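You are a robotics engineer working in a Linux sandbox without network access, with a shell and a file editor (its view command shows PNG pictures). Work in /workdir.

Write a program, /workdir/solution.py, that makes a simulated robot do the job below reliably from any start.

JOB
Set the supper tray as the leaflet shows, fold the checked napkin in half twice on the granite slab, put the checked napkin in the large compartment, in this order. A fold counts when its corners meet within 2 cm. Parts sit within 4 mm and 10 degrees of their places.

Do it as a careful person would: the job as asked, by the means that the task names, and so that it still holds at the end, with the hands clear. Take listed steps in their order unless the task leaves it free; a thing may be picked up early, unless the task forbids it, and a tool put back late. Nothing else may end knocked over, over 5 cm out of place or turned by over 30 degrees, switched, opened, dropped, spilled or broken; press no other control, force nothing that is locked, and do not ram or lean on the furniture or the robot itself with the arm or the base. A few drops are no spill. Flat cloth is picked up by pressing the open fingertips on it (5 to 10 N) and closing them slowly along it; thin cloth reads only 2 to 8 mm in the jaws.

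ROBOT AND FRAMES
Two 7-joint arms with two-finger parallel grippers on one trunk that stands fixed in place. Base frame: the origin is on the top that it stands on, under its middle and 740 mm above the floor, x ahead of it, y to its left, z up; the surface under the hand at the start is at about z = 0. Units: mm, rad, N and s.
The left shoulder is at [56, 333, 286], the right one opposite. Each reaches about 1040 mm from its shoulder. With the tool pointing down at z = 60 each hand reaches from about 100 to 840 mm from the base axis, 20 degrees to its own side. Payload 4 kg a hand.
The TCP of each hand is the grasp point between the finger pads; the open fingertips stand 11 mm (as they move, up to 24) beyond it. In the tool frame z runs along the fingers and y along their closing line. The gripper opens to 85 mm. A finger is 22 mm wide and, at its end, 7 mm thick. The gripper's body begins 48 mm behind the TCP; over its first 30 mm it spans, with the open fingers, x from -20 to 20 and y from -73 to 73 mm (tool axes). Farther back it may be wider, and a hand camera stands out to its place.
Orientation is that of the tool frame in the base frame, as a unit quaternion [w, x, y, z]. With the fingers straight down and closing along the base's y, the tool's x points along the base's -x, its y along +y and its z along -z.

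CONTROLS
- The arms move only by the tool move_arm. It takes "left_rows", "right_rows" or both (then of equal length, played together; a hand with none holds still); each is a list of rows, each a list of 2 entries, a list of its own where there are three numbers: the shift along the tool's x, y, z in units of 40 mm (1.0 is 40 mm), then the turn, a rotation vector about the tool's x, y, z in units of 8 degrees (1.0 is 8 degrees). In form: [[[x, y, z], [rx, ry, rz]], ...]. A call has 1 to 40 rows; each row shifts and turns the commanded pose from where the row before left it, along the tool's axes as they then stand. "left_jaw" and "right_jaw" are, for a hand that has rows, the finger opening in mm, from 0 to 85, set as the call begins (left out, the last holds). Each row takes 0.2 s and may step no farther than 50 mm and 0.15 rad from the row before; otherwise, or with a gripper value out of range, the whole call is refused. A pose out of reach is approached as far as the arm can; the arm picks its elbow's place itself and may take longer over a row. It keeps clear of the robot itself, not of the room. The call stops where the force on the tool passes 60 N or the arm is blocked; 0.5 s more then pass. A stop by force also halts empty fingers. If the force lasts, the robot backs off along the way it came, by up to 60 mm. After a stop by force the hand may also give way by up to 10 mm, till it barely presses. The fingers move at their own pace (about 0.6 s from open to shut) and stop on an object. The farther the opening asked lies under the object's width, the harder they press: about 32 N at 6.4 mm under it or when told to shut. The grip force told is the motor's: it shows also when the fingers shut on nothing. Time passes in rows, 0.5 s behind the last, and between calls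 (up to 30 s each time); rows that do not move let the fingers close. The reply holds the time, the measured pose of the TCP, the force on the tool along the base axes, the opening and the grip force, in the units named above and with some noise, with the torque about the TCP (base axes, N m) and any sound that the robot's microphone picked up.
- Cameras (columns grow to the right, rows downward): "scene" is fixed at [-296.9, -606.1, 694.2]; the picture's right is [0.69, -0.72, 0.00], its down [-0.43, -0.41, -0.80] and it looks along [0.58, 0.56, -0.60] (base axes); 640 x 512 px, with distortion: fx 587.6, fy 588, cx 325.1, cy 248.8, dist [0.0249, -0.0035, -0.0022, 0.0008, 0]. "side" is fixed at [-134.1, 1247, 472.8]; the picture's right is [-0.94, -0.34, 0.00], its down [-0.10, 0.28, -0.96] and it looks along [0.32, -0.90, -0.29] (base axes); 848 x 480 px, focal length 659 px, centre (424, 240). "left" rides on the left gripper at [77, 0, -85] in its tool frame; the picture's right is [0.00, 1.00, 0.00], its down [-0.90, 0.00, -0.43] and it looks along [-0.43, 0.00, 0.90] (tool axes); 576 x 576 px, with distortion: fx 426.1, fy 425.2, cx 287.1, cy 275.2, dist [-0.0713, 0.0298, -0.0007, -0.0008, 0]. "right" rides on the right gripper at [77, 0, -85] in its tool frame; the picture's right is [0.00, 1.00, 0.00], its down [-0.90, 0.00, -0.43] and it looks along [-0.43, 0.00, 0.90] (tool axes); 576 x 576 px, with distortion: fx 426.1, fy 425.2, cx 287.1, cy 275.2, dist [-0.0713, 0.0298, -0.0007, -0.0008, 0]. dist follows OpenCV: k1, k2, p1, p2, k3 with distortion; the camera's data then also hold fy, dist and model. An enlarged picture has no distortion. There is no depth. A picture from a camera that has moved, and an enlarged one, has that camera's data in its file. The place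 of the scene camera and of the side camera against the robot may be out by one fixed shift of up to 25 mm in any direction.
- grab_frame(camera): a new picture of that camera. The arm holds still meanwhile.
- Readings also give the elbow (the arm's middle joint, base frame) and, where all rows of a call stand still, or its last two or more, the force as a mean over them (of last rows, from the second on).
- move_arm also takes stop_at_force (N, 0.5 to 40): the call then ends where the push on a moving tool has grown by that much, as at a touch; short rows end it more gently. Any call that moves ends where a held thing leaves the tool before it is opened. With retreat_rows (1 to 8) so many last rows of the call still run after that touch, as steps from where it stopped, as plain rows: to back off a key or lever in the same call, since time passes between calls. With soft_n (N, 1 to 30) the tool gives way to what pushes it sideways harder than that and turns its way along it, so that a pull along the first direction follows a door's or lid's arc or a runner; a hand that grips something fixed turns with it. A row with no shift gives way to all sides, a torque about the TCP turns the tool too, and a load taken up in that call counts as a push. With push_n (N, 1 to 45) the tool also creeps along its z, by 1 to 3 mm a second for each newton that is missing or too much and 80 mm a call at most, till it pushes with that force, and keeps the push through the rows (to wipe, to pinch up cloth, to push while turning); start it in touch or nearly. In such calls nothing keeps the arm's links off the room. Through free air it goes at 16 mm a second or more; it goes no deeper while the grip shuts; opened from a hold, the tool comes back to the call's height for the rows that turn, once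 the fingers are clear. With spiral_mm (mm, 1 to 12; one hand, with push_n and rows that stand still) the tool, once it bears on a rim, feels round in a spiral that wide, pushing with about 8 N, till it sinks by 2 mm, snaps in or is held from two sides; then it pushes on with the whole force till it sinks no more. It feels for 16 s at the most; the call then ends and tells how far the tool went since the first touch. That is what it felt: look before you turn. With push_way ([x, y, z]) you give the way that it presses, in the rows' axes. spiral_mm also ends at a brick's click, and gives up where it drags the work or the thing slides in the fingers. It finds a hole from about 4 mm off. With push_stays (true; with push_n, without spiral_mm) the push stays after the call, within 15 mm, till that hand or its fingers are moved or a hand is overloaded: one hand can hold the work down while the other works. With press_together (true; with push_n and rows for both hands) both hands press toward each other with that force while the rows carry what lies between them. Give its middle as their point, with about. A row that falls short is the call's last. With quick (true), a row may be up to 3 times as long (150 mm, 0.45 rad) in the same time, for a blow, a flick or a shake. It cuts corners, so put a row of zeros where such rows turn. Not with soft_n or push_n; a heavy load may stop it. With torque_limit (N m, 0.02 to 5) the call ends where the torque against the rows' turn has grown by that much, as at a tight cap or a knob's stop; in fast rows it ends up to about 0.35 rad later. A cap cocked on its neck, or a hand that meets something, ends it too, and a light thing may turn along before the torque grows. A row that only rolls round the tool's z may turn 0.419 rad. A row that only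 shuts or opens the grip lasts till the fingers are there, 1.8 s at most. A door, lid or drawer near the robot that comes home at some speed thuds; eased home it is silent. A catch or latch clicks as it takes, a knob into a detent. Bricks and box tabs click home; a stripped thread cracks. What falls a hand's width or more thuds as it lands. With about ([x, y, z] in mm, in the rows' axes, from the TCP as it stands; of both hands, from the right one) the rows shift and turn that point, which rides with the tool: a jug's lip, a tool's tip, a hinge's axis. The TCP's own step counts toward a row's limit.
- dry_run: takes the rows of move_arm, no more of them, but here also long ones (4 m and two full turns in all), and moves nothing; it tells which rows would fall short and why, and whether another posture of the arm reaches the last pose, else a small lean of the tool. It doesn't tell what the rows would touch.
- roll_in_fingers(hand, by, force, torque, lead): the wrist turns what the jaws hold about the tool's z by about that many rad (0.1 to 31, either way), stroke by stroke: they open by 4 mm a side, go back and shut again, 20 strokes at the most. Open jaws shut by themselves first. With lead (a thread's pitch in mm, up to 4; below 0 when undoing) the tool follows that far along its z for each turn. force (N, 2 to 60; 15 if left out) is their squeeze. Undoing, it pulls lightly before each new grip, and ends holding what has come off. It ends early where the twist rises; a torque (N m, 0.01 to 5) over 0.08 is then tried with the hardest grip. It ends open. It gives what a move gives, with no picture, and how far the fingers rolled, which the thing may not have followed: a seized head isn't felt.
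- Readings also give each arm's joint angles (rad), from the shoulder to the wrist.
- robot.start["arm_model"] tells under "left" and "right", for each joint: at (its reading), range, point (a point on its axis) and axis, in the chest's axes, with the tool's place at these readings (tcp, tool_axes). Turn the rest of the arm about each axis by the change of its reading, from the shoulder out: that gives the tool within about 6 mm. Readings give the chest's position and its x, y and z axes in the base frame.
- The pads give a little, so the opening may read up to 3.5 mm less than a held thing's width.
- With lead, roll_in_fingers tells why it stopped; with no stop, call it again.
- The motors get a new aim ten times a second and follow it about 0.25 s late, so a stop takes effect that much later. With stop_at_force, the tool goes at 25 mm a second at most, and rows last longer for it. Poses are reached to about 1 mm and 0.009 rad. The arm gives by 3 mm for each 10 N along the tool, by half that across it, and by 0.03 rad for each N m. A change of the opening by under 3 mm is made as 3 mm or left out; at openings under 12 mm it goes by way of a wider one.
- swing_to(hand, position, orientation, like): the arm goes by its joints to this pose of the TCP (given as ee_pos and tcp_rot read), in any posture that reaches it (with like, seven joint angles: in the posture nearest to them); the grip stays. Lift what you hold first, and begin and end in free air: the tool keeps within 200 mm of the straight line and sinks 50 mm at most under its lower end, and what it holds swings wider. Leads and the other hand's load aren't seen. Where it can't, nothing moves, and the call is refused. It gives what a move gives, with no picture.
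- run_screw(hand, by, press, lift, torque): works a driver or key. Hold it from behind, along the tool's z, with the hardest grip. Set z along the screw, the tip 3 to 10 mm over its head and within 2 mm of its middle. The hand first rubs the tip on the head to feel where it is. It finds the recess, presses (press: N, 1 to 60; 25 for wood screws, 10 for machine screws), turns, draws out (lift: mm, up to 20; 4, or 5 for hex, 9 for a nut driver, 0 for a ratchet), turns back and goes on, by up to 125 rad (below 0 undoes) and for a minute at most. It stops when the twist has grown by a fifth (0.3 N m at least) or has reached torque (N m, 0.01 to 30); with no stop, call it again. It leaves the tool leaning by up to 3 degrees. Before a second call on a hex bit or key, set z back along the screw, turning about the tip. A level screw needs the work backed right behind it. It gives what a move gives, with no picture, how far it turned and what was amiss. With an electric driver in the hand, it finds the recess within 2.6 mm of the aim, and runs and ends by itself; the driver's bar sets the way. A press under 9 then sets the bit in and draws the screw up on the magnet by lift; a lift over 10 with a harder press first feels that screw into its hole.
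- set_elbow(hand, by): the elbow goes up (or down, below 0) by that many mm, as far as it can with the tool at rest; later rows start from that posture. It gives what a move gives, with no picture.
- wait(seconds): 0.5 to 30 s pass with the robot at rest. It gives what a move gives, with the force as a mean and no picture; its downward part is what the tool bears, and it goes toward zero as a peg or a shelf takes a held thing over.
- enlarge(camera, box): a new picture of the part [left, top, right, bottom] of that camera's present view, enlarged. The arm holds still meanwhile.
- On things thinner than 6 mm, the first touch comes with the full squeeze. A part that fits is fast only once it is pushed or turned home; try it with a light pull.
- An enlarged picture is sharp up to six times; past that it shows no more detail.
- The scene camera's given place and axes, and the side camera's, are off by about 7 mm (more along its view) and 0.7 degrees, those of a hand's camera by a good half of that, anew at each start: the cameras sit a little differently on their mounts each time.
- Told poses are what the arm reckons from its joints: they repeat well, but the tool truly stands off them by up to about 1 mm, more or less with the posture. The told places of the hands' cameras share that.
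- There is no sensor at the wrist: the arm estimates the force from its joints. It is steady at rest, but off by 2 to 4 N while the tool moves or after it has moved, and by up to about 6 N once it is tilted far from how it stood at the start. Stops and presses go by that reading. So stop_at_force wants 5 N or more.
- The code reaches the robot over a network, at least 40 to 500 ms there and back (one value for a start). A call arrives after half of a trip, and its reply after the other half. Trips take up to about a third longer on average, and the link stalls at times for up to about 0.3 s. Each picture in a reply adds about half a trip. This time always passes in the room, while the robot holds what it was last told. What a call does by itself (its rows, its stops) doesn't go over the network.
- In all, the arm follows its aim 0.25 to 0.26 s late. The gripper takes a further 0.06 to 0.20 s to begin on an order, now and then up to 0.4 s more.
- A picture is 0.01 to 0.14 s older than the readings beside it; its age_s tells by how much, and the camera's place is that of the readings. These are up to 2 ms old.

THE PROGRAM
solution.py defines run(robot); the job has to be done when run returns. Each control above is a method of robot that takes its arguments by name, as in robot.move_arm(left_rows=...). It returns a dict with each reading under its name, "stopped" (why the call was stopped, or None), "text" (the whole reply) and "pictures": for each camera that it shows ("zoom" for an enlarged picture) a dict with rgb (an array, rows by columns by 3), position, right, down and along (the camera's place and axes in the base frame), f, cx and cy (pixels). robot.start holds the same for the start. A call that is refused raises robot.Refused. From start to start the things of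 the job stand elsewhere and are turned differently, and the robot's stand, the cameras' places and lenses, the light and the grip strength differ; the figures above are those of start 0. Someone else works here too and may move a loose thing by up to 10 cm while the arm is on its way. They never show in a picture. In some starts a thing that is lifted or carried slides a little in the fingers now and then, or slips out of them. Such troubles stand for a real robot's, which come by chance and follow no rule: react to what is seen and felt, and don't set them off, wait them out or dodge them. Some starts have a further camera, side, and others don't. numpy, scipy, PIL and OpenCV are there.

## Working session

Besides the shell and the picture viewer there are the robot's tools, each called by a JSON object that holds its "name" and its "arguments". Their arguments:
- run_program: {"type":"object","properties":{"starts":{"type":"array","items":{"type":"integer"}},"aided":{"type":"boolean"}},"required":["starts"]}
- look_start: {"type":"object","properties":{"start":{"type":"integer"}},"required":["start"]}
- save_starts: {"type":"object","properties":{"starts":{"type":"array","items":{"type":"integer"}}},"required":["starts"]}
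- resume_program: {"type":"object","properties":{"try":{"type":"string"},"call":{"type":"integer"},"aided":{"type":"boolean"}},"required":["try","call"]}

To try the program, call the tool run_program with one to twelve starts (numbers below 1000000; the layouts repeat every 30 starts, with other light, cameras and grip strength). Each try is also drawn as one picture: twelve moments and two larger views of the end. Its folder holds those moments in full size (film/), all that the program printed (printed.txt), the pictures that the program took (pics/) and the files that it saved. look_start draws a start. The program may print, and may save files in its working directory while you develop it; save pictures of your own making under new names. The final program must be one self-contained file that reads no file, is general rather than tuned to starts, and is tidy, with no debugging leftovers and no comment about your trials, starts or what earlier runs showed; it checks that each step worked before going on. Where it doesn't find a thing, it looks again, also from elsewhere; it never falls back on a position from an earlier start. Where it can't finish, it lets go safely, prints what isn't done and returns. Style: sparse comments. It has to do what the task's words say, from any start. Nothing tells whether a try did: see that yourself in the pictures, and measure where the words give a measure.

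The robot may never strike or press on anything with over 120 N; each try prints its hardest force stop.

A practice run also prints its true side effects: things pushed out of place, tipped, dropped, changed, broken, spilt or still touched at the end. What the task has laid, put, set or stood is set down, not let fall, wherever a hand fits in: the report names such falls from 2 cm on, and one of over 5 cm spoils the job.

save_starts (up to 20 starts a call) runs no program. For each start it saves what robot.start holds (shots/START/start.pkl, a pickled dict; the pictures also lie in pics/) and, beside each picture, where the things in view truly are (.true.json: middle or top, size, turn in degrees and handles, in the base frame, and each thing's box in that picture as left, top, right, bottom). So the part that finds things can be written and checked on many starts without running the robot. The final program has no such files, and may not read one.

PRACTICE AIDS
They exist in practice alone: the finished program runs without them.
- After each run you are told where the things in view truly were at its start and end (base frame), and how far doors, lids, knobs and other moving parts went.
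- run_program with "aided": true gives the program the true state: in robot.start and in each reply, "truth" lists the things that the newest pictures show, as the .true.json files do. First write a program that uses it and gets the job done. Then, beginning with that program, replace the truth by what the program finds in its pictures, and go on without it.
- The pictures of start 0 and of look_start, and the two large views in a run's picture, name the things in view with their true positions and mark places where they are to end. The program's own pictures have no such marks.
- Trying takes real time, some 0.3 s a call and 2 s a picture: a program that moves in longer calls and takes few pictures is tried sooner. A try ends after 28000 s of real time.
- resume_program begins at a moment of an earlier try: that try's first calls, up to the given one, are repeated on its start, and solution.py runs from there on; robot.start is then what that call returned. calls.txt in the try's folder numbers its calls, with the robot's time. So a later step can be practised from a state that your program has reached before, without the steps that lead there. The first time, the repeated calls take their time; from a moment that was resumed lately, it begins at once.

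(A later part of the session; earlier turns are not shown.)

```bash
cd /workdir; cat dev/y0.py dev/y1.py; cat tmp/build3.sh tmp/res.sh; cat tmp/s1.py
```

```text
BASE = dict(phi=24, short=.96, rise=45, h=20, k=2, last=-15, tilt=38, bulge=0, ymid=0, roll=0, step=25, hd0=0)
pre = lambda W: [(W[0][0] + 50*UP, W[0][1])] + W
TT = ((38, 30), (30, 30), (30, 24), (22, 22), (14, 14), (6, 6))
SP = ('table', 'clutter')
def setup2(robot):
    for x in robot.start['truth']: TRUTH[x['name']] = x
    T = Table(robot); T.slab = np.array(TRUTH['granite slab']['top']); tray = T.slab + [-14, 370, 0]; room = T.room
    room.tray = np.array([tray[0], tray[1], -1.0]); room.leaflets = [(at(tray + [193, 46, 0], 0), -1.0), (at(tray + [193, 820, 0], 0), -1.0)]
    for p in T.parts:
        if NAMES[p.name] in TRUTH: T.note(p, tpose(p.name))
    return T
def see(T, H, near, dist, tag, z, truth_at=None):
    T.use(H); TAG[0] = tag
    V = H.look_at(at(near, z), dist, T.room.tray[2] + np.arange(0, 360, 90)); O = see_napkin(V, at(near, z)); O.view = V
    return O
def shot(H, tag): TAG[0] = tag; return H.picture()
def roll(H, F, g, held, P, target, z, flips, jaw, grip, tilts=TT):
    m, aa = (held - F.K1) @ F.v, (held - F.K1) @ F.u
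    def plan(t, fl):
        phi = np.radians(P['phi']); D = 2*((161.5 - m)*np.cos(phi) - aa*np.sin(phi))*P['short']
        return track5(roll2(F, g, target + aa*F.u + (10 - m)*F.v, D, dict(P, tilt=t[0], tend=t[1])), fl, z)
    b = H.easiest([(0.03*(70 - sum(t)), pre(plan(t, f)), f, t) for t in tilts for f in flips], jaw, spare=SP)
    if b is None: log('LOC unreachable'); return False
    _, W, fl, t = b; H.travel(W, jaw=jaw); grip(W[1], fl); shot(H, 'shut'); errs(F, 'shut', gap=H.gap, t=t)
    if H.gap < 1.2: H.stay(1, jaw=jaw); H.move(W[:1]); return False
    if H.move(W[2:], step=P['step']): log('LOC slipped')
    errs(F, 'held'); shot(H, 'held'); release(H, F.v, 0, z); return True
def corner_near(O, p): return at(O.corners[np.argmin(np.linalg.norm(O.corners - p, axis=1))], 0)
def fold1(T, H, order, du, dv, a=74, jaw=36, over=0, **P):
    O = see(T, H, T.slab, 520, 'flat', 9.5); C = own()[order]; K = [corner_near(O, c) for c in C]
    u = unit(K[1] - K[0] + K[3] - K[2]); v = unit(np.cross(UP, u)*np.sign(np.cross(u, K[2] - K[0])[2])); F = Fr(K[0], u, v, order)
    log('LOC vis', [[round((k - c) @ u), round((k - c) @ v)] for k, c in zip(K, C)], 'K3', [round((K[2] - K[0]) @ u), round((K[2] - K[0]) @ v)])
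    inner = at(O.edge(F.P(a, 0), v), 0) + (jaw + over)*v
    ok = roll(H, F, inner - jaw/2*v, inner + 2*v, dict(BASE, **P), K[2] + (du - 9)*u + (dv - 19)*v, 9.5, (90, -90), jaw, lambda pose, fl: pinch(H, pose, jaw))
    O = see(T, H, F.P(150, 220), 470, 'one', 12); L = errs(F, 'one')
    return F, O, ok and max(norm(L[0] - L[2]), norm(L[1] - L[3])) < 35
def side_of(O, out): return O.sides[int(np.round(wrap(heading(out) - O.yaw) / 90)) % 4]
def strip_frame(F, O, end=1):
    """crease ends M (moving), N (static)"""
    pts = side_of(O, -F.v); k, c = np.polyfit((pts - F.K1) @ F.u, (pts - F.K1) @ F.v, 1)
    v2 = unit(F.u + k*F.v)*(1 - 2*end); u2 = unit(F.v - k*F.u); mid = F.P(150, c + 150*k)
    ends = [mid + v2*((O.edge(mid + 25*u2, s*v2) - mid) @ v2) for s in (1, -1)]
    return at(ends[0], 0), at(ends[1], 0), u2, v2
def sym(H, F, inner, hd, flip, jaw, force, z):
    pinch(H, track5([(inner - jaw/2*way(hd), 0, hd, 0)], flip, z)[0], jaw, force)
def fold2c(T, H, F, O, a, depth, c, kind, du, dv, force=7, end=1, **P):
    M, N, u2, v2 = strip_frame(F, O, end); order = [F.order[j] for j in ((1, 0, 3, 2) if end else (0, 1, 2, 3))]; G = Fr(M, u2, v2, order)
    errs(G, 'strip', N=round((N - M) @ v2)); jaw = depth + c
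    inner = at(O.edge(M + a*v2, u2), 0) + depth*u2; still = kind == 1
    def grip(pose, fl):
        if kind == 'S': sym(H, G, inner, heading(u2), G.hd(0) + fl - heading(u2), jaw, force, 11)
        else: pinch2(H, G, inner, heading(u2), G.hd(0) + fl - heading(u2), jaw, 0, force, kind, 11)
    g = inner - jaw/2*u2*(1 - 0.85*still)
    return G, roll(H, G, g, g + 11*v2, dict(BASE, **{**dict(phi=30, short=.9, h=30, last=-8), **P}), N + du*u2 + dv*v2, 12, (0, 180), jaw, grip, TT[2:])
def fold2e(T, H, F, O, a, jaw, over, dh, still, du, dv, force=7, end=1, **P):
    M, N, u2, v2 = strip_frame(F, O, end); order = [F.order[j] for j in ((1, 0, 3, 2) if end else (0, 1, 2, 3))]; G = Fr(M + 158*u2, -u2, v2, order)
    errs(G, 'strip', N=round((N - M) @ v2)); inner = at(O.edge(G.P(a, 0), v2), 0) + (jaw + over)*v2
    def grip(pose, fl):
        if still == 'S': sym(H, G, inner, heading(v2), fl, jaw, force, 12)
        else: pinch2(H, G, inner, heading(v2), fl, jaw, dh, force, still, 12)
    drag = 0 if still == 1 else jaw/2
    return G, roll(H, G, inner - (jaw/2 if drag else 3)*v2, inner + 2*v2, dict(BASE, **{**dict(phi=10, short=.96, h=25, last=0), **P}), N + 158*u2 - du*u2 + (dv - drag)*v2, 12, (90, -90), jaw, grip)
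def stow(T, H, G, O, depth, c, kind, force=7):
    n = -G.v; n2 = way(T.room.tray[2] + 90); box = T.room.on_tray(COMPARTMENT); edge = at(O.edge(O.centre, G.v), 0); L = 160 - depth
    inner = edge - depth*n; jaw = depth + c; g = inner + jaw/2*n*(1 - 0.85*(kind == 1)); g2 = box + (88 - depth)*n2; options = []; spin = wrap(heading(n2) - heading(n))
    Z = lambda p, h, t, f, s=0: (lambda R: (at(p, h) - TIP*R[:, 2], R))(turn(np.cross(UP, n2), t) @ tool(heading(n) + f + s*spin))
    for f, t in product((90, -90), (30, 20, 10, 0)):
        W = [Z(g, 70, 0, f), Z(g, 11, 0, f), Z(g, 50, 0, f), Z(g - 30*n, 120, 0, f), Z(g - 70*n, L + 50, 0, f), Z(g2 - (L + 90)*n2, L + 50, t*0.3, f, 1), Z(g2 - (L + 40)*n2, L + 10, t*0.5, f, 1), Z(g2 - 70*n2, 60, t, f, 1), Z(g2 - 25*n2, 32, t*0.7, f, 1), Z(g2, 12, 0, f, 1)]
        options.append((0.02*(45 - t), W, f, t))
    b = H.easiest(options, jaw, spare=SP + ('tray',))
    if b is None: log('LOC unreachable stow'); return False
    W = b[1]; H.travel(W, jaw=jaw)
    if kind == 'S': sym(H, G, inner, heading(-n), 180 + b[2], jaw, force, 13)
    else: pinch2(H, G, inner, heading(-n), 180 + b[2], jaw, 0, force, kind, 13)
    shot(H, 'c-shut'); errs(G, 'c-shut', gap=H.gap, t=b[3])
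    if H.gap < 1.2: H.stay(1, jaw=jaw); H.move(W[:1]); return False
    if H.move(W[2:], step=25): log('LOC slipped')
    H.stay(1, jaw=30); p, R = H.pose; H.move([(p + 70*UP, R)], step=20)
    TAG[0] = 'end'; H.look_at(at(box, 10), 330); errs(G, 'c-end', off=(at(TRUTH['checked napkin']['centre'], 0) - box)[:2].round().tolist()); return True
def config(T):
    y = T.slab[1]; L, R = T.hands
    return (R, [1, 2, 0, 3]) if y < -700 else (R, [3, 0, 2, 1]) if y < -400 else (R, [1, 2, 0, 3]) if y < -220 else (L, [1, 2, 0, 3])
V2 = [('c', 16, 32, 8, 'S'), ('c', 16, 40, 8, 'S'), ('c', 30, 32, 8, 0), ('c', 16, 26, 8, 'S'), ('c', 16, 32, -2, 'S'), ('c', 16, 48, 8, 0),
      ('e', 30, 42, 4, 2, 0), ('e', 80, 42, 3, 2, 0), ('e', 30, 42, 4, 3, 1), ('e', 80, 70, 8, 0, 'S'), ('e', 125, 44, 2, 0, 'S'), ('e', 45, 58, 3, 2.5, 0)]
V3 = [(32, 10, 'S'), (40, 10, 'S'), (26, 10, 'S')]
def run(robot):
    T = setup2(robot); H, order = config(T); i = (start_no()//30) % 12; v2, v3 = V2[i], V3[i % 3]; du = (0, 3)[i % 2]*(i < 6); log('LOC variant', du, v2, v3)
    F, O, ok = fold1(T, H, order, du, -8)
    if not ok: return
    for _ in range(2):
        G, ok = fold2c(T, H, F, O, *v2[1:], -12, -5) if v2[0] == 'c' else fold2e(T, H, F, O, *v2[1:], 0, 0)
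        if ok: break
        O = see(T, H, F.P(150, 220), 470, 'one', 12)
    else: return
    for _ in range(2):
        O = see(T, H, G.P(80, 235), 380, 'two', 16); L = errs(G, 'two')
        if max(norm(a - b) for a, b in combinations(L, 2)) > 130 or stow(T, H, G, O, *v3): break
#!/bin/bash
cd /workdir; cat dev/[a-g]_*.py dev/xn.py dev/xp.py dev/y0.py dev/$1.py > solution.py
#!/bin/bash
cd /workdir; for d in runs/$1_*; do echo "${d##*start} $(grep -h '^LOC variant' $d/log.txt | cut -c13-)"; grep -h -E "^LOC (${2:-one|two|shut|c-end|c-shut|strip|unreach|slipped|trouble})" $d/log.txt | cut -c5-200 | sed "s/, /,/g;s/'//g;s/^/   /"; grep -h -A12 Traceback $d/printed.txt; done
exec(open('/workdir/tmp/sim.py').read())
import sys
k=float(sys.argv[1]); mesh=Mesh(rest_for([3,0,2,1]),-1); combos=list(product((14,18,22,27),(0.6,1.0),(-15,-2)))
t=time.time(); S=Sim(mesh,len(combos),c=[c[0] for c in combos],k=k,mu=[c[1] for c in combos]); fr=[]
out=fold1(S,[old(0,-8,last=c[2]) for c in combos],fr)
for b,c in enumerate(combos): print(k,c,show(out,b),'top',int(S.X[:,2,b].max()))
print(time.time()-t)
cv2.imwrite('/workdir/tmp/s%d.png'%(k>3e6),np.vstack([np.hstack([draw(fr[i][:,:,b],mesh) for i in(2,4,6,8,10,11)]) for b in(2,6,10,14)]))
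```

```bash
cd /workdir; cat dev/a_motion.py; cat dev/xn.py dev/xp.py
```

```text
from contextlib import suppress
from copy import copy
from functools import lru_cache, partial
from itertools import product

import cv2
import numpy as np
from scipy import ndimage
from scipy.spatial.transform import Rotation

UP = np.array([0.0, 0.0, 1.0])
TOOL_DOWN = np.diag([-1.0, 1.0, -1.0])
STILL = [[0.0, 0.0, 0.0], [0.0, 0.0, 0.0]]
TIP = 24.0  # closed fingertips beyond the TCP
CAMERA = np.array([77.0, 0.0, -85.0])
MOUNT_GIVE = (2.5, 2.5, 7.0, 0.3, 0.3, 0.3)
CAMERA_AXES = Rotation.from_matrix(np.array([[0, 1, 0], [-0.903, 0, -0.43], [-0.43, 0, 0.903]]).T).as_matrix()

# The tray in its own frame: x runs toward the rings, y toward the largest of them.
TRAY = (165.0, 140.0, 18.0)
TRAY_FLOOR, TRAY_WALL, RING_TOP = 6.0, 6.0, 16.2
RINGS = {"cup": (105.0, 88.0, 36.4), "dish": (105.0, 5.0, 27.0),
         "salt": (86.0, -58.0, 22.5), "pepper": (128.0, -105.0, 22.5)}
WALLS = [(162, 0, 3, 140), (-162, 0, 3, 140), (0, 137, 165, 3), (0, -137, 165, 3),
         (48.5, 0, 2.5, 140), (-58, -76.5, 106, 2.5)]  # middles and half sizes
SPOON_PLACE = (-61.0, -107.0)
COMPARTMENT = (-56.0, 31.0)
SLAB_TOP = 8.0
CLUTTER_TOP = 36.0
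LEAFLET = 210  # half its width


class Trouble(Exception):
    """A step that did not work out."""


def unit(v):
    v = np.asarray(v, float)
    return v / max(np.linalg.norm(v), 1e-9)


def norm(v):
    return float(np.linalg.norm(v))


def at(xy, z):
    return np.array([xy[0], xy[1], z], float)


def heading(v):
    return float(np.degrees(np.arctan2(v[1], v[0])))


def way(degrees):
    return np.array([np.cos(np.radians(degrees)), np.sin(np.radians(degrees)), 0.0])


def wrap(degrees):
    return (degrees + 180.0) % 360.0 - 180.0


def turn(axis, degrees):
    return Rotation.from_rotvec(unit(axis) * np.radians(degrees)).as_matrix()


def tool(yaw, pitch=0.0):
    """Fingers down with the camera facing `yaw`; pitch swings the fingertips that way."""
    return turn(UP, yaw) @ turn([0, -1, 0], pitch) @ TOOL_DOWN


def upright(r):
    """The same turn about the vertical, without its lean."""
    return turn(np.cross(r[:, 2], UP), np.degrees(np.arccos(min(r[2, 2], 1.0)))) @ r


def compose(a, b):
    return a[0] + a[1] @ b[0], a[1] @ b[1]


def inverse(pose):
    return -pose[1].T @ pose[0], pose[1].T


def raised(pose, by):
    return pose[0] + by * UP, pose[1]


def reach_of_tips(gap):
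    return float(np.interp(gap, [0, 20, 40, 60, 85], [23.7, 23.9, 21.9, 18.5, 10.6]))


def disc(radius):
    return cv2.getStructuringElement(cv2.MORPH_ELLIPSE, (2 * radius + 1,) * 2)


def hand_boxes(gap):
    """Fingers, linkage, palm, camera and wrist as boxes in the tool frame."""
    tip, half = reach_of_tips(gap), gap / 2
    finger = [((-11, 11), (half, half + 7.5), (tip - 17, tip)),
              ((-12, 12), (half, half + 19), (tip - 42, tip - 17)),
              ((-19, 19), (half * 0.6, 46 + half * 0.64), (-80, tip - 42))]
    mirrored = [(x, (-y[1], -y[0]), z) for x, y, z in finger]
    return finger + mirrored + [((-32, 32), (-42, 42), (-150, -58)), ((45, 112), (-28, 28), (-135, -68)),
                                ((-46, 46), (-46, 46), (-350, -150)), ((40, 90), (-46, 46), (-190, -140))]


@lru_cache(maxsize=None)
def hand_points(gap):
    points = []
    for box in hand_boxes(gap):
        step = 8 if box[2][1] > -20 else 14 if box[2][1] > -50 else 28
        lines = [np.linspace(a, b, int(np.ceil((b - a) / step)) + 1) for a, b in box]
        points += [p for p in product(*lines) if any(v in ends for v, ends in zip(p, box))]
    return np.array(points)


def subdivide(pose, poses, step, twist=0.13):
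    """The poses with enough others between them to keep each step short."""
    p0, r0 = pose
    out = []
    for p1, r1 in poses:
        rot = Rotation.from_matrix(r0.T @ r1).as_rotvec()
        n = int(max(1, np.ceil(norm(p1 - p0) / step), np.ceil(norm(rot) / twist)))
        between = Rotation.from_rotvec(np.arange(1, n + 1)[:, None] / n * rot).as_matrix()
        out += [(p0 + (p1 - p0) * (i + 1) / n, r0 @ between[i]) for i in range(n)]
        p0, r0 = p1, r1
    return out


class Room:
    """What the hands have to keep clear of."""

    def __init__(self):
        self.posts = {"trunk": [((0, 0), 52, 115), ((48, 11), 26, 115), ((48, -11), 26, 115), ((-50, 0), 70, 900)]}
        self.leaflets = []
        self.tray = self.clutter = None

    def on_tray(self, xy, z=0.0):
        return at(self.tray, z) + turn(UP, self.tray[2]) @ at(xy, 0)

    def level(self, point):
        return TRAY_FLOOR * np.all(np.abs((point - at(self.tray, 0)) @ turn(UP, self.tray[2]))[:2] < TRAY[:2])

    def over_tray(self, points):
        """The distance to the tray's walls."""
        local = (points - at(self.tray, 0)) @ turn(UP, self.tray[2])
        aside = np.min([np.maximum(np.abs(local[..., 0] - x) - a, np.abs(local[..., 1] - y) - b)
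                        for x, y, a, b in WALLS], axis=0)
        return np.maximum(aside, local[..., 2] - TRAY[2])

    def distance(self, points, spare=()):
        x, y, z = points[..., 0], points[..., 1], points[..., 2]
        found = [np.maximum(np.hypot(x - place[0], y - place[1]) - radius, z - top)
                 for name, posts in self.posts.items() if name not in spare for place, radius, top in posts]
        for foot, yaw in self.leaflets:
            back, aside = (points - foot) @ way(yaw), np.abs((points - foot) @ way(yaw + 90))
            found += [np.maximum.reduce([0.44 * z - 0.9 * back, aside - LEAFLET - 6, z - 268]) - 6, 185 - back]
        if self.tray is not None and "tray" not in spare:
            local = np.abs((points - at(self.tray, 0)) @ turn(UP, self.tray[2]))
            found.append(np.maximum.reduce([local[..., 0] - TRAY[0], local[..., 1] - TRAY[1], z - TRAY[2]]))
        if self.clutter is not None and "clutter" not in spare:
            corner, step, away = self.clutter
            cells = np.clip(np.rint((points[..., :2] - corner) / step).astype(int), 0, np.array(away.shape) - 1)
            found.append(np.maximum(away[cells[..., 0], cells[..., 1]], z - CLUTTER_TOP))
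        found.append(z + 999 if "table" in spare else z - 11)
        return np.minimum.reduce(found)

    def clearance(self, poses, gap, spare=(), load=None):
        shape = hand_points(int(np.ceil(gap / 5) * 5))
        shape = shape if load is None else np.vstack([shape, load])
        return min(float(self.distance(shape @ r.T + p, spare).min()) for p, r in poses)


class Chain:
    """Kinematics of one arm, for many postures at once."""

    def __init__(self, start, side):
        model = start["arm_model"][side]
        origin, chest = np.array(start["chest position"]), np.array(start["chest axes"])
        self.rest = np.array(model["at"])
        self.limits = np.array(model["range"])
        self.points = np.array(model["point"]) @ chest + origin
        self.axes = np.array([unit(a) for a in model["axis"]]) @ chest
        self.tcp = np.array(model["tcp"]) @ chest + origin
        self.frame = Rotation.from_matrix((np.array(model["tool_axes"]) @ chest).T).as_matrix()
        self.skews = [np.cross(np.eye(3), a) for a in self.axes]
        self.base, self.shoulder = self.points[:2]

    def forward(self, q):
        r, t = np.tile(np.eye(3), (len(q), 1, 1)), np.zeros((len(q), 3))
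        points, axes = np.zeros((2, len(q), 7, 3))
        for i, k in enumerate(self.skews):
            points[:, i], axes[:, i] = r @ self.points[i] + t, r @ self.axes[i]
            d = (q[:, i] - self.rest[i])[:, None, None]
            r = r @ (np.eye(3) + np.sin(d) * k + (1 - np.cos(d)) * (k @ k))
            t = points[:, i] - r @ self.points[i]
        return r @ self.tcp + t, r @ self.frame, points, axes

    def approach(self, q, pose, rounds):
        """Least joint motion toward a pose, as the arm's own controller goes."""
        for i in range(rounds + 1):
            p, r, points, axes = self.forward(q)
            error = np.hstack([(pose[0] - p) / 300,
                               Rotation.from_matrix(pose[1] @ r.transpose(0, 2, 1)).as_rotvec()])
            if i == rounds:
                return q, np.linalg.norm(error, axis=1) * 300, points
            jac = np.concatenate([np.cross(axes, p[:, None] - points) / 300, axes], axis=2)
            gram = jac.transpose(0, 2, 1) @ jac + 1e-4 * np.eye(6)
            dq = (jac @ np.linalg.solve(gram, error[..., None]))[..., 0]
            q = q + dq / np.maximum(1, np.abs(dq).max(axis=1, keepdims=True) / 0.4)

    def strain(self, q, miss, points):
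        """0 for an easy posture; 1 and more is not to be used."""
        room = np.minimum(q - self.limits[:, 0], self.limits[:, 1] - q)
        room[:, 3] = np.minimum(room[:, 3], (q[:, 3] - 0.25) / 2)
        tight = np.array([0.35, 0.25, 0.35, 0.03, 0.35, 0.08, 0.35])
        easy = np.array([0.9, 0.8, 0.9, 0.14, 0.9, 0.3, 0.8])
        joints = np.clip((easy - room) / (easy - tight), 0, None).max(axis=1)
        elbow = np.clip((520 - points[:, 3, 2]) / 260, 0, None)
        return np.maximum.reduce([joints, elbow, np.clip(miss / 2 - 0.5, 0, None)])

    def stretch(self, pose):
        """A quick guess at the strain, from the wrist's distance to the shoulder."""
        span = norm(pose[0] - 310 * pose[1][:, 2] - self.shoulder)
        return max((330 - span) / 85, (span - 620) / 95, 0)

    def postures(self, pose):
        wrist = pose[0] - 310 * pose[1][:, 2] - self.base
        lean = heading(np.cross(self.axes[1], UP))
        q1 = self.rest[0] + np.radians(wrap(heading(wrist) - lean)) * np.sign(self.axes[0, 2])
        seeds = np.array([[q1 + 0.5 * s * k, 0.6, s, 1.6, 0.0, q6, q7] for s, k in
                          ((0, 0), (0.7, 1), (0.7, -1), (-0.7, 1), (-0.7, -1))
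                          for q6 in (0.9, -0.4) for q7 in (-1.5, 1.5)])
        q, miss, points = self.approach(seeds, pose, 22)
        q = np.radians(wrap(np.degrees(q)))
        return q[(self.strain(q, miss, points) < 1) & (q[:, 1] > -0.6)]

    def follow(self, q, poses, spare=0):
        """The worst strain on the way through the poses but the first few, from each posture in q."""
        worst = np.zeros(len(q))
        for i, pose in enumerate(poses):
            before = q
            q, miss, points = self.approach(q, pose, 2)
            if i < min(spare, len(poses) - 1):
                continue
            jump = np.clip(np.abs(q - before).max(axis=1) / 0.35 - 1, 0, None)
            worst = np.maximum.reduce([worst, self.strain(q, miss, points), jump])
            if worst.min() >= 1:
                break
        return worst

    def plan(self, poses, near):
        """The posture from which the poses are followed best, and its strain."""
        q = self.postures(poses[0])
        if not len(q):
            return None, np.inf
        strain = self.follow(q, subdivide(poses[0], poses, 40))
        rank = strain + 0.02 * np.linalg.norm(q - near, axis=1) + 0.08 * np.abs(q[:, 2]) + 9 * (strain >= 1)
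        best = int(np.argmin(rank))
        return q[best], float(strain[best])


class Hand:
    """One arm with its gripper and camera."""

    def __init__(self, robot, readings, room, side):
        self.robot, self.readings, self.room, self.side = robot, readings, room, side
        self.chain = Chain(robot.start, side)
        self.mount, self.wood, self.calibrated = np.zeros(6), None, False
        room.posts[side] = [(self.chain.base, 55, 360)]

    def read(self, name):
        return np.array(self.readings[f"{self.side}_{name}"], float)

    @property
    def pose(self):
        w, x, y, z = self.read("tcp_rot")
        return self.read("ee_pos"), Rotation.from_quat([x, y, z, w]).as_matrix()

    @property
    def joints(self):
        return self.read("joint angles")

    @property
    def gap(self):
        return float(self.read("finger_gap"))

    def call(self, control, **arguments):
        reply = getattr(self.robot, control)(**arguments)
        self.readings.update(reply)
        return reply

    def rows(self, rows, jaw=None, **options):
        if jaw is not None:
            options[f"{self.side}_jaw"] = float(np.clip(jaw, 0, 85))
        return self.call("move_arm", **{f"{self.side}_rows": rows}, **options)

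    def stay(self, count=1, **options):
        return self.rows([STILL] * count, **options)

    def move(self, poses, step=40.0, settle=0, **options):
        """Through the poses in straight lines; returns why it was stopped, or None."""
        p0, r0 = self.pose
        rows = []
        for p, r in subdivide((p0, r0), poses, step):
            spin = np.degrees(Rotation.from_matrix(r0.T @ r).as_rotvec())
            rows.append([(r0.T @ (p - p0) / 40).tolist(), (spin / 8).tolist()])
            p0, r0 = p, r
        rows += [STILL] * settle
        for i in range(0, len(rows), 40):
            reply = self.rows(rows[i:i + 40], **options)
            if reply["stopped"]:
                return reply["stopped"]
            if "out of reach" in reply["text"] and norm(self.pose[0] - p0) > 4:
                return "out of reach"
        return None

    def swing(self, pose, q):
        x, y, z, w = Rotation.from_matrix(pose[1]).as_quat()
        try:
            return not self.call("swing_to", hand=self.side, position=pose[0].tolist(),
                                 orientation=[w, x, y, z], like=q.tolist())["stopped"]
        except self.robot.Refused:
            return False

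    def polar(self, pose):
        """A pose as seen from the arm's base: bearing, radius, height, yaw and lean."""
        p, r = pose
        bearing = heading(p - self.chain.base)
        r = turn(UP, -bearing) @ r
        lean = unit(np.cross(r[:, 2], UP)) * np.degrees(np.arccos(np.clip(-r[2, 2], -1, 1)))
        yaw = heading((turn(lean, -norm(lean)) @ r)[:, 0])
        return np.array([bearing, norm((p - self.chain.base)[:2]), p[2], yaw, lean[0], lean[1]])

    def cartesian(self, polar):
        bearing, radius, z, yaw, *lean = polar
        return (at(self.chain.base + radius * way(bearing), z),
                turn(UP, bearing) @ turn([*lean, 0], norm(lean)) @ tool(yaw + 180))

    def arc(self, a, b):
        count = int(np.abs((b - a) / [8, 80, 80, 20, 12, 12]).max()) + 1
        return [self.cartesian(a + (b - a) * i / count) for i in range(count + 1)]

    def travel(self, poses, jaw=None):
        """Takes the empty hand to the first pose, in a posture that can follow the others."""
        gap = max(self.gap, jaw or 0)
        here, there = self.polar(self.pose), self.polar(poses[0])
        limit = np.clip(self.chain.plan(poses, self.joints)[1] + 0.15, 0.6, 0.97)
        margin = min(15, self.room.clearance([self.pose, poses[0]], gap) - 2)

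        def over(polar, z, radii=None):
            radius, lean = (polar[1], polar[4:]) if radii is None else (np.clip(polar[1], *radii), (0, 0))
            return np.array([polar[0], radius, max(z, polar[2]), polar[3], *lean])

        def free(path):
            return self.room.clearance(subdivide(path[0], path, 30), gap) > margin
< truncated lines 357-373 >
... if plan[0] is not None]
            if not outs or not plans:
                raise Trouble("no free way for the arm")
            q, _, path = min(plans, key=lambda plan: max(plan[1], 0.99))
            self.move(outs[0])
            for yaw in (0, 90, -90, None):
                if self.swing(path[0], q):
                    break
                if yaw is None:
                    raise Trouble("the arm can't swing there")
                between = self.cartesian([np.clip((here[0] + there[0]) / 2, -45, 45), 420, 400, yaw, 0, 0])
                self.swing(between, self.chain.plan([between], (q + self.joints) / 2)[0])
        stop = self.move(path, step=45, jaw=jaw)
        if stop:
            raise Trouble(f"the arm was stopped on its way: {stop}")

    def park(self):
        rest = self.cartesian([105 if self.side == "left" else -105, 400, 350, 0, 0, 0])
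        if norm(self.pose[0] - rest[0]) > 30:
            self.travel([rest])

    def back_off(self, jaw, by):
        """Opens the fingers where they are and takes them straight up."""
        self.stay(jaw=jaw)
        self.move([raised(self.pose, by)], step=20)

    def easiest(self, options, gap, spare=(), margin=4.0):
        """Of (cost, poses, ...) options the best one that is free and in reach, or None."""
        best, least = None, np.inf
        for option in sorted(options, key=lambda o: o[0]):
            if option[0] >= least:
                break
            if self.room.clearance(option[1], gap, spare) > margin:
                strain = self.chain.plan(option[1], self.joints)[1]
                if strain < 0.95 and option[0] + max(strain - 0.3, 0) < least:
                    best, least = option, option[0] + max(strain - 0.3, 0)
        return best

    def picture(self):
        return View(self.call("grab_frame", camera=self.side)["pictures"][self.side], self)

    def look_at(self, target, distance, yaws=range(0, 360, 30), leans=(0, 12, 25, 40), raise_by=12.0):
        """A picture with the target above the fingers, from as nearly overhead as can be."""
        aside = np.cross(UP, unit(at(target - self.chain.base, 0)))
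        options = []
        for yaw, lean, sign in product(yaws, leans, (-1, 1)):
            if lean or sign > 0:
                tilt = turn(aside, sign * lean)
                r = tilt @ tool(yaw, raise_by - 25.5)
                p = target + distance * tilt[:, 2] - r @ CAMERA
                spin = abs(self.polar((p, r))[3] - self.polar(self.pose)[3])
                options.append((lean / 60 + spin / 900, [(p, r)]))
        best = self.easiest(options, 85, margin=22)
        if best is None:
            raise Trouble("no place to look from")
        self.travel(best[1], jaw=85)
        return self.picture()

import os, time, pickle
from itertools import combinations
np.set_printoptions(precision=1, suppress=True, linewidth=200)
LOG = open('log.txt', 'a')
def log(*a): print(*a, file=LOG, flush=True)
def start_no(): return int(os.getcwd().split('start')[-1].split('_')[0])
_call = Hand.call
TRUTH = {}
def _logged(self, control, **k):
    t = time.time()
    r = _call(self, control, **k); h = self.side
    for x in r.get('truth', []): TRUTH[x['name']] = x
    if h+'_ee_pos' in r:
        known = ('_ee_pos','_tcp_rot','_ft_force','_torque','_finger_gap','_grasp_force','_joint angles','_elbow','chest','time','joints allow','mean force','stops so far')
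        extra = [l[:200] for l in r['text'].split('\n') if not any(x in l.split(':')[0] for x in known)]
        log('%.1f' % r['time'], control, h, {a: (len(v) if 'rows' in a and not isinstance(v, int) else v) for a, v in k.items() if a not in ('hand','position','orientation','like')}, '->', r[h+'_ee_pos'], 'F', r[h+'_ft_force'], 'T', r[h+'_torque'], 'gap', r[h+'_finger_gap'], r[h+'_grasp_force'], 'q', np.round(r[h+'_joint angles'], 2).tolist(), extra or '', 'real %.1f' % (time.time()-t))
    return r
Hand.call = _logged
def zoom_at(H, cam, P, size):
    c = H.robot.start['pictures'][cam]
    d = np.array(P, float) - c['position']; z = d @ c['along']
    u, v = c['cx'] + c['f']*(d @ c['right'])/z, c['cy'] + c['f']*(d @ c['down'])/z
    h, w = c['rgb'].shape[:2]; a = min(w/2, size/2*c['f']/z); b = a*h/w
    u = np.clip(u, a, w-a); v = np.clip(v, b, h-b)
    return H.call('enlarge', camera=cam, box=[int(x) for x in (u-a, v-b, u+a, v+b)])['pictures']['zoom']
def own(): return np.array(TRUTH['checked napkin']['own_corners'])
def setup(robot, sides=('right',)):
    for x in robot.start['truth']: TRUTH[x['name']] = x
    slab = np.array(TRUTH['granite slab']['top']); tray = slab + [-14, 370, 0]
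    room = Room(); room.tray = np.array([tray[0], tray[1], -1.0]); room.leaflets = [(at(np.array(TRUTH['leaflet']['centre']) - [96, -2, 0], 0), -1.0, 212) if 'leaflet' in TRUTH else (at(tray + [193, 46, 0], 0), -1.0, 232), (at(tray + [193, 820, 0], 0), -1.0, 235)]
    for n, r, h in (('soup cup', 42, 68), ('soup cup cover', 42, 34), ('salt pot', 17, 54), ('pepper pot', 17, 54), ('relish dish', 26, 32)):
        if n in TRUTH: room.posts[n] = [(TRUTH[n]['centre'][:2], r, h)]
    rd = dict(robot.start); hands = {s: Hand(robot, rd, room, s) for s in ('left', 'right')}
    L = hands['left']; L.travel([L.cartesian([118, 420, 350, 0, 0, 0])])
    H = hands['right']; b = heading(H.chain.base - tray)
    views = [H.look_at(at(tray, 12), 440, [b + o + d for d in (0, -20, 20, -40, 40)], raise_by=6) for o in (-80, 0, 80)]
    room.tray, H.mount, q = fit_tray(views, room.tray, H.mount, True)
    log('calibrated', room.tray, H.mount.round(2).tolist(), q)
    pickle.dump(H.mount, open('mount.pkl', 'wb'))
    return hands, slab
def look_cloth(H, near, dist, tag, z=9.5):
    V = H.look_at(at(near, z), dist, [89, 179, 269, 359]); O = see_napkin(V, at(near, z))
    log('PIC', tag, 'size', O.size, 'whole', O.whole)
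    return O
class Fr:
    def __init__(s, K1, u, v, order): s.K1, s.u, s.v, s.order = at(K1, 0), u, v, list(order)
    def P(s, a, b): return s.K1 + a*s.u + b*s.v
    def n(s, f): return np.sin(np.radians(f))*s.u + np.cos(np.radians(f))*s.v
    def hd(s, f): return heading(s.n(f))
    def note(s, tag):
        t = TRUTH['checked napkin']; c = own()[s.order]
        L = np.array([[round((k - s.K1) @ s.u), round((k - s.K1) @ s.v), k[2]] for k in c]).astype(int)
        log('LOC', tag, L.tolist(), 'top', int(t['top_z']), t['lies_open'], (L[0]-L[2])[:2].tolist(), (L[1]-L[3])[:2].tolist(), 'sp', int(max(norm(a-b) for a, b in combinations(c, 2)))); return c
def track5(pts, flip, z0):
    out = []
    for p, h, hd, t, *r in pts:
        R = turn(np.cross(UP, way(hd)), t) @ turn(way(hd), r[0] if r else 0) @ tool(hd + flip)
        out.append((at(p, z0 + h) - TIP*R[:, 2], R))
    return out
def rollpath(F, g, end, D, phi1, h, k, last, tilt, t0=0, tend=30, roll=0, rise=45, hend=12, hd0=0):
    D0 = norm(at(end - g, 0)); f0 = np.degrees(np.arctan2((end-g) @ F.u, (end-g) @ F.v))
    pts = [(g, 0, F.hd(hd0), t0, roll), (g + 0.3*rise*F.n(0), 0.6*rise, F.hd(hd0*0.7 + k*phi1*0.3), t0 + (tilt-t0)*0.6, roll*0.6), (g + 0.9*rise*F.n(phi1/2), rise, F.hd(hd0*0.3 + k*phi1*0.7), tilt, roll*0.3), (g + D*F.n(phi1), 30 + (h-20), F.hd(k*phi1), tilt)]
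    for s in np.linspace(0, 1, 7)[1:]:
        f = phi1 + (f0-phi1)*s
        pts.append((g + (D + (D0-D)*s)*F.n(f), h if s < 0.9 else hend, F.hd(k*phi1*(1-s) + last*s), min(tilt, tend + 45*(1-s))))
    return pts
def pinch(H, pose, jaw, force=7, lift=0.0):
    p, R = pose; p = p + (TIP - reach_of_tips(jaw))*R[:, 2] + lift*UP
    H.move([(p + 2*UP, R)], step=20, jaw=jaw)
    H.stay(3, push_n=force)
    H.stay(2, push_n=force, jaw=0)
    log('pinched', H.gap)
def release(H, v, kind, z0, opening=22):
    H.stay(1, jaw=opening)
    p, R = H.pose
    if kind == 0:
        H.move([(p + 8*UP - 12*R[:, 2], R), (p - 25*R[:, 2] + 70*UP, R)], step=25)
    else:
        low = (hand_points(int(opening))[:40*3] @ R.T + p)[:, 2].min()
        low = (hand_points(int(opening)) @ R.T + p)[:, 2].min()
        p = p + (z0 + 1.5 - low)*UP
        H.move([(p, R), (p + kind*v, R), (p + (kind + 10)*v + 70*UP, R)], step=12)
import json
def rec(kind, **k):
    with open('rec.jsonl', 'a') as f: print(json.dumps(dict(kind=kind, **k), default=lambda x: np.round(np.asarray(x, float), 1).tolist()), file=f)
def loc(F): return np.array([[(k - F.K1) @ F.u, (k - F.K1) @ F.v, k[2]] for k in own()[F.order]])
def roll2(F, g, end, D, P):
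    phi, h, k, last, tilt, rise, hd0 = (P[x] for x in 'phi h k last tilt rise hd0'.split()); t0 = P.get('t0', 0)
    D0 = norm(at(end - g, 0)); f0 = np.degrees(np.arctan2((end-g) @ F.u, (end-g) @ F.v)); y1 = k*phi - hd0
    pts = [(g, 0, F.hd(hd0), t0), (g + 0.3*rise*F.n(hd0), 0.6*rise, F.hd(hd0*0.7 + y1*0.3), t0 + (tilt-t0)*0.6), (g + 0.9*rise*F.n((phi + hd0)/2), rise, F.hd(hd0*0.3 + y1*0.7), tilt), (g + D*F.n(phi), 10 + h, F.hd(y1), tilt, P['roll']*0.5)]
    for s in np.linspace(0, 1, 7)[1:]:
        f = phi + (f0-phi)*s; b = np.sin(np.pi*s)
        pts.append((g + (D + (D0-D)*s + P['bulge']*b)*F.n(f), h if s < 0.9 else 12, F.hd(k*phi*(1-s) + last*s - hd0 + P['ymid']*b), min(tilt, P.get('tend', 30) + 45*(1-s)), P['roll']*(b if s > 0.5 else 0.5 + b/2)))
    return pts
def pinch2(H, F, inner, hd, flip, jaw, dh, force, still, ztop):
    """inner: where the inner finger's face stands."""
    n = way(hd); tl = lambda g: -np.degrees(np.arcsin(min(dh/max(g, 14), 0.14)))
    p, R = track5([(inner - jaw/2*n, -dh/2, hd, tl(jaw))], flip, ztop)[0]
    p = p + (TIP - reach_of_tips(jaw))*R[:, 2]
    H.move([(p + 2*UP, R)], step=20, jaw=jaw, settle=1)
    H.stay(3, push_n=force)
    gs = [jaw] + [g for g in np.arange(jaw - 8, 13, -8)] + [0]
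    for g0, g1 in zip(gs, gs[1:]):
        R = H.pose[1]
        shift = R.T @ (n*(g0 - g1)/2*still*(1 if g1 else 0.5)) - [0, 0, reach_of_tips(g1) - reach_of_tips(g0)]
        spin = R.T @ np.cross(UP, n)*(tl(g1) - tl(g0))
        H.rows([[(shift/40).tolist(), (spin/8).tolist()], STILL], jaw=g1, push_n=force)
    log('pinched', H.gap)
def feasible(H, W, gap=0):
    if os.environ.get("DBG"): log("feas", H.room.clearance(W, gap, ("table",)), H.chain.follow(H.joints[None], subdivide(H.pose, W, 40)), H.joints.round(2).tolist())
    return H.room.clearance(W, gap, ('table',)) > 5 and H.chain.follow(H.joints[None], subdivide(H.pose, W, 40))[0] < 0.97
def errs(F, tag, **k):
    L = loc(F); log('LOC', tag, L[:, :2].round().astype(int).tolist(), 'top', int(TRUTH['checked napkin']['top_z']), (L[0]-L[2])[:2].round().astype(int).tolist(), (L[1]-L[3])[:2].round().astype(int).tolist(),
        'sp', int(max(norm((a-b)[:2]) for a, b in combinations(L, 2))), k or ''); rec(tag, K=L, **k); return L
def rub(H, p, d, force, z=10.5, jaw=0):
    d = at(d, 0); hd = heading(d)
    path = lambda f: [(at(p, z + 45 + TIP), tool(hd + f)), (at(p, z + 3 + TIP), tool(hd + f)), (at(p + d, z + TIP), tool(hd + f)), (at(p + d, z + 45 + TIP), tool(hd + f))]
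    b = H.easiest([(abs(H.polar(path(f)[0])[3] - H.polar(H.pose)[3])/900, path(f)) for f in (0, 90, 180, -90)], jaw, spare=('table',))
    if b is None: log('LOC unreachable rub'); return
    W = b[1]; H.travel(W, jaw=jaw); H.move(W[1:2], step=25); H.stay(3, push_n=force); q, R = H.pose
    H.move([(q + d, R)], step=6, push_n=force, settle=1); q, R = H.pose
    H.move([(q + 45*UP, R)], step=25)
def straddle(H, pose, jaw, force):
    p, R = pose; p = p + (TIP - reach_of_tips(jaw))*R[:, 2]
    H.move([(p + 2*UP, R)], step=20, jaw=jaw, settle=1); H.stay(3, push_n=force)
    gs = [jaw] + [g for g in np.arange(jaw - 12, 13, -12)] + [0]
    for g0, g1 in zip(gs, gs[1:]):
        H.rows([[[0, 0, -(reach_of_tips(g1) - reach_of_tips(g0))/40], [0, 0, 0]], STILL], jaw=g1, push_n=force)
    log('pinched', H.gap)
NAMES = dict(cup='soup cup', cover='soup cup cover', dish='relish dish', salt='salt pot', pepper='pepper pot', spoon='beech soup spoon')
COUNT = [0]; LAST = {}; HELD = [None]; TAG = ['']
_logged2 = Hand.call
def tpose(n):
    t = TRUTH[NAMES[n]]; return at(t['centre'], t['foot_top_z'][0]), turn(UP, t['yaw'] + 90)
def _watch(self, control, **k):
    try: r = _logged2(self, control, **k)
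    except self.robot.Refused as e: log('LOC refused', control, e); raise
    COUNT[0] += 1
    if r.get('stopped') and 'stop_at_force' not in k: log('LOC stopped', r['stopped'])
    if 'spiral_mm' in k: log('LOC spiral', [l for l in r['text'].split('\n') if 'spiral' in l or 'touch' in l or 'felt' in l])
    for n, t in TRUTH.items():
        if 'centre' not in t or n in ('empanada', 'checked napkin'): continue
        s = np.array([*t['centre'], t.get('yaw', 0), t.get('tilt', 0)], float)
        if HELD[0] and n == NAMES[HELD[0]]: pass
        elif n in LAST and (norm((s - LAST[n])[:3]) > 2.5 or s[4] - LAST[n][4] > 3): log('LOC moved', n, LAST[n], s, 'call', COUNT[0], control, self.pose[0])
        LAST[n] = s
    return r
Hand.call = _watch
_picture = Hand.picture
def _tagged(self):
    v = _picture(self)
    with open('views.pkl', 'ab') as f: pickle.dump(dict(tag=TAG[0], call=COUNT[0], side=self.side, pose=self.pose, gap=self.gap, mount=self.mount, wood=self.wood, truth=dict(TRUTH), tray=self.room.tray), f)
    return v
Hand.picture = _tagged
def trace(owner, name, show=None, tag=True):
    f = getattr(owner, name) if owner else globals()[name]
    def g(*a, **k):
        old = TAG[0]; part = next((x for x in a if isinstance(x, Part)), None) or next((x.part for x in a if isinstance(x, Move)), None)
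        if tag: TAG[0] = name + (' ' + part.name if part else '')
        if name == 'put': HELD[0] = part.name
        try: r = f(*a, **k)
        except Trouble as e: log('LOC trouble in', name, e); raise
        finally:
            TAG[0] = old
            if name == 'put': HELD[0] = None
        if show:
            text = show(r, part, *a)
            if text is not None: log('LOC', name, part.name if part else '', text, '#%d' % COUNT[0])
        return r
    setattr(owner, name, g) if owner else globals().__setitem__(name, g)
def err(part): return (part.pose[0] - tpose(part.name)[0]) if NAMES[part.name] in TRUTH else None
trace(Table, 'overview'); trace(Table, 'use', lambda r, p, T, h: (h.side, T.room.tray, h.mount) if r else None)
trace(Table, 'survey', lambda r, p, T, o: ([l[0] for l in T.room.leaflets], [(q.name, q.pose[0][:2]) for q in T.parts]))
trace(Table, 'look_for'); trace(Table, 'take', lambda r, p, T, m: None if r else (r, m.hand.gap, err(p))); trace(Table, 'put', lambda r, p, T, m: None if r else r)
trace(Table, 'sits', lambda r, p, T, h, _: (bool(r), 'off', (p.pose[0] - T.place_of(p))[:2], 'true', NAMES[p.name] in TRUTH and (tpose(p.name)[0] - T.place_of(p, np.array([*TRUTH['supper tray']['centre'][:2], TRUTH['supper tray']['yaw'] + 90])), TRUTH[NAMES[p.name]]['tilt'], TRUTH[NAMES[p.name]]['yaw'])))
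trace(Table, 'see_tray', lambda r, p, T, v, span: r - T.room.tray if norm(r - T.room.tray) > 3 or norm(r - T.room.tray) == 0 else None, False)
trace(Hand, 'travel', None, False)
trace(None, 'plan_move', lambda r, p, *a: None if r else 'none')
```

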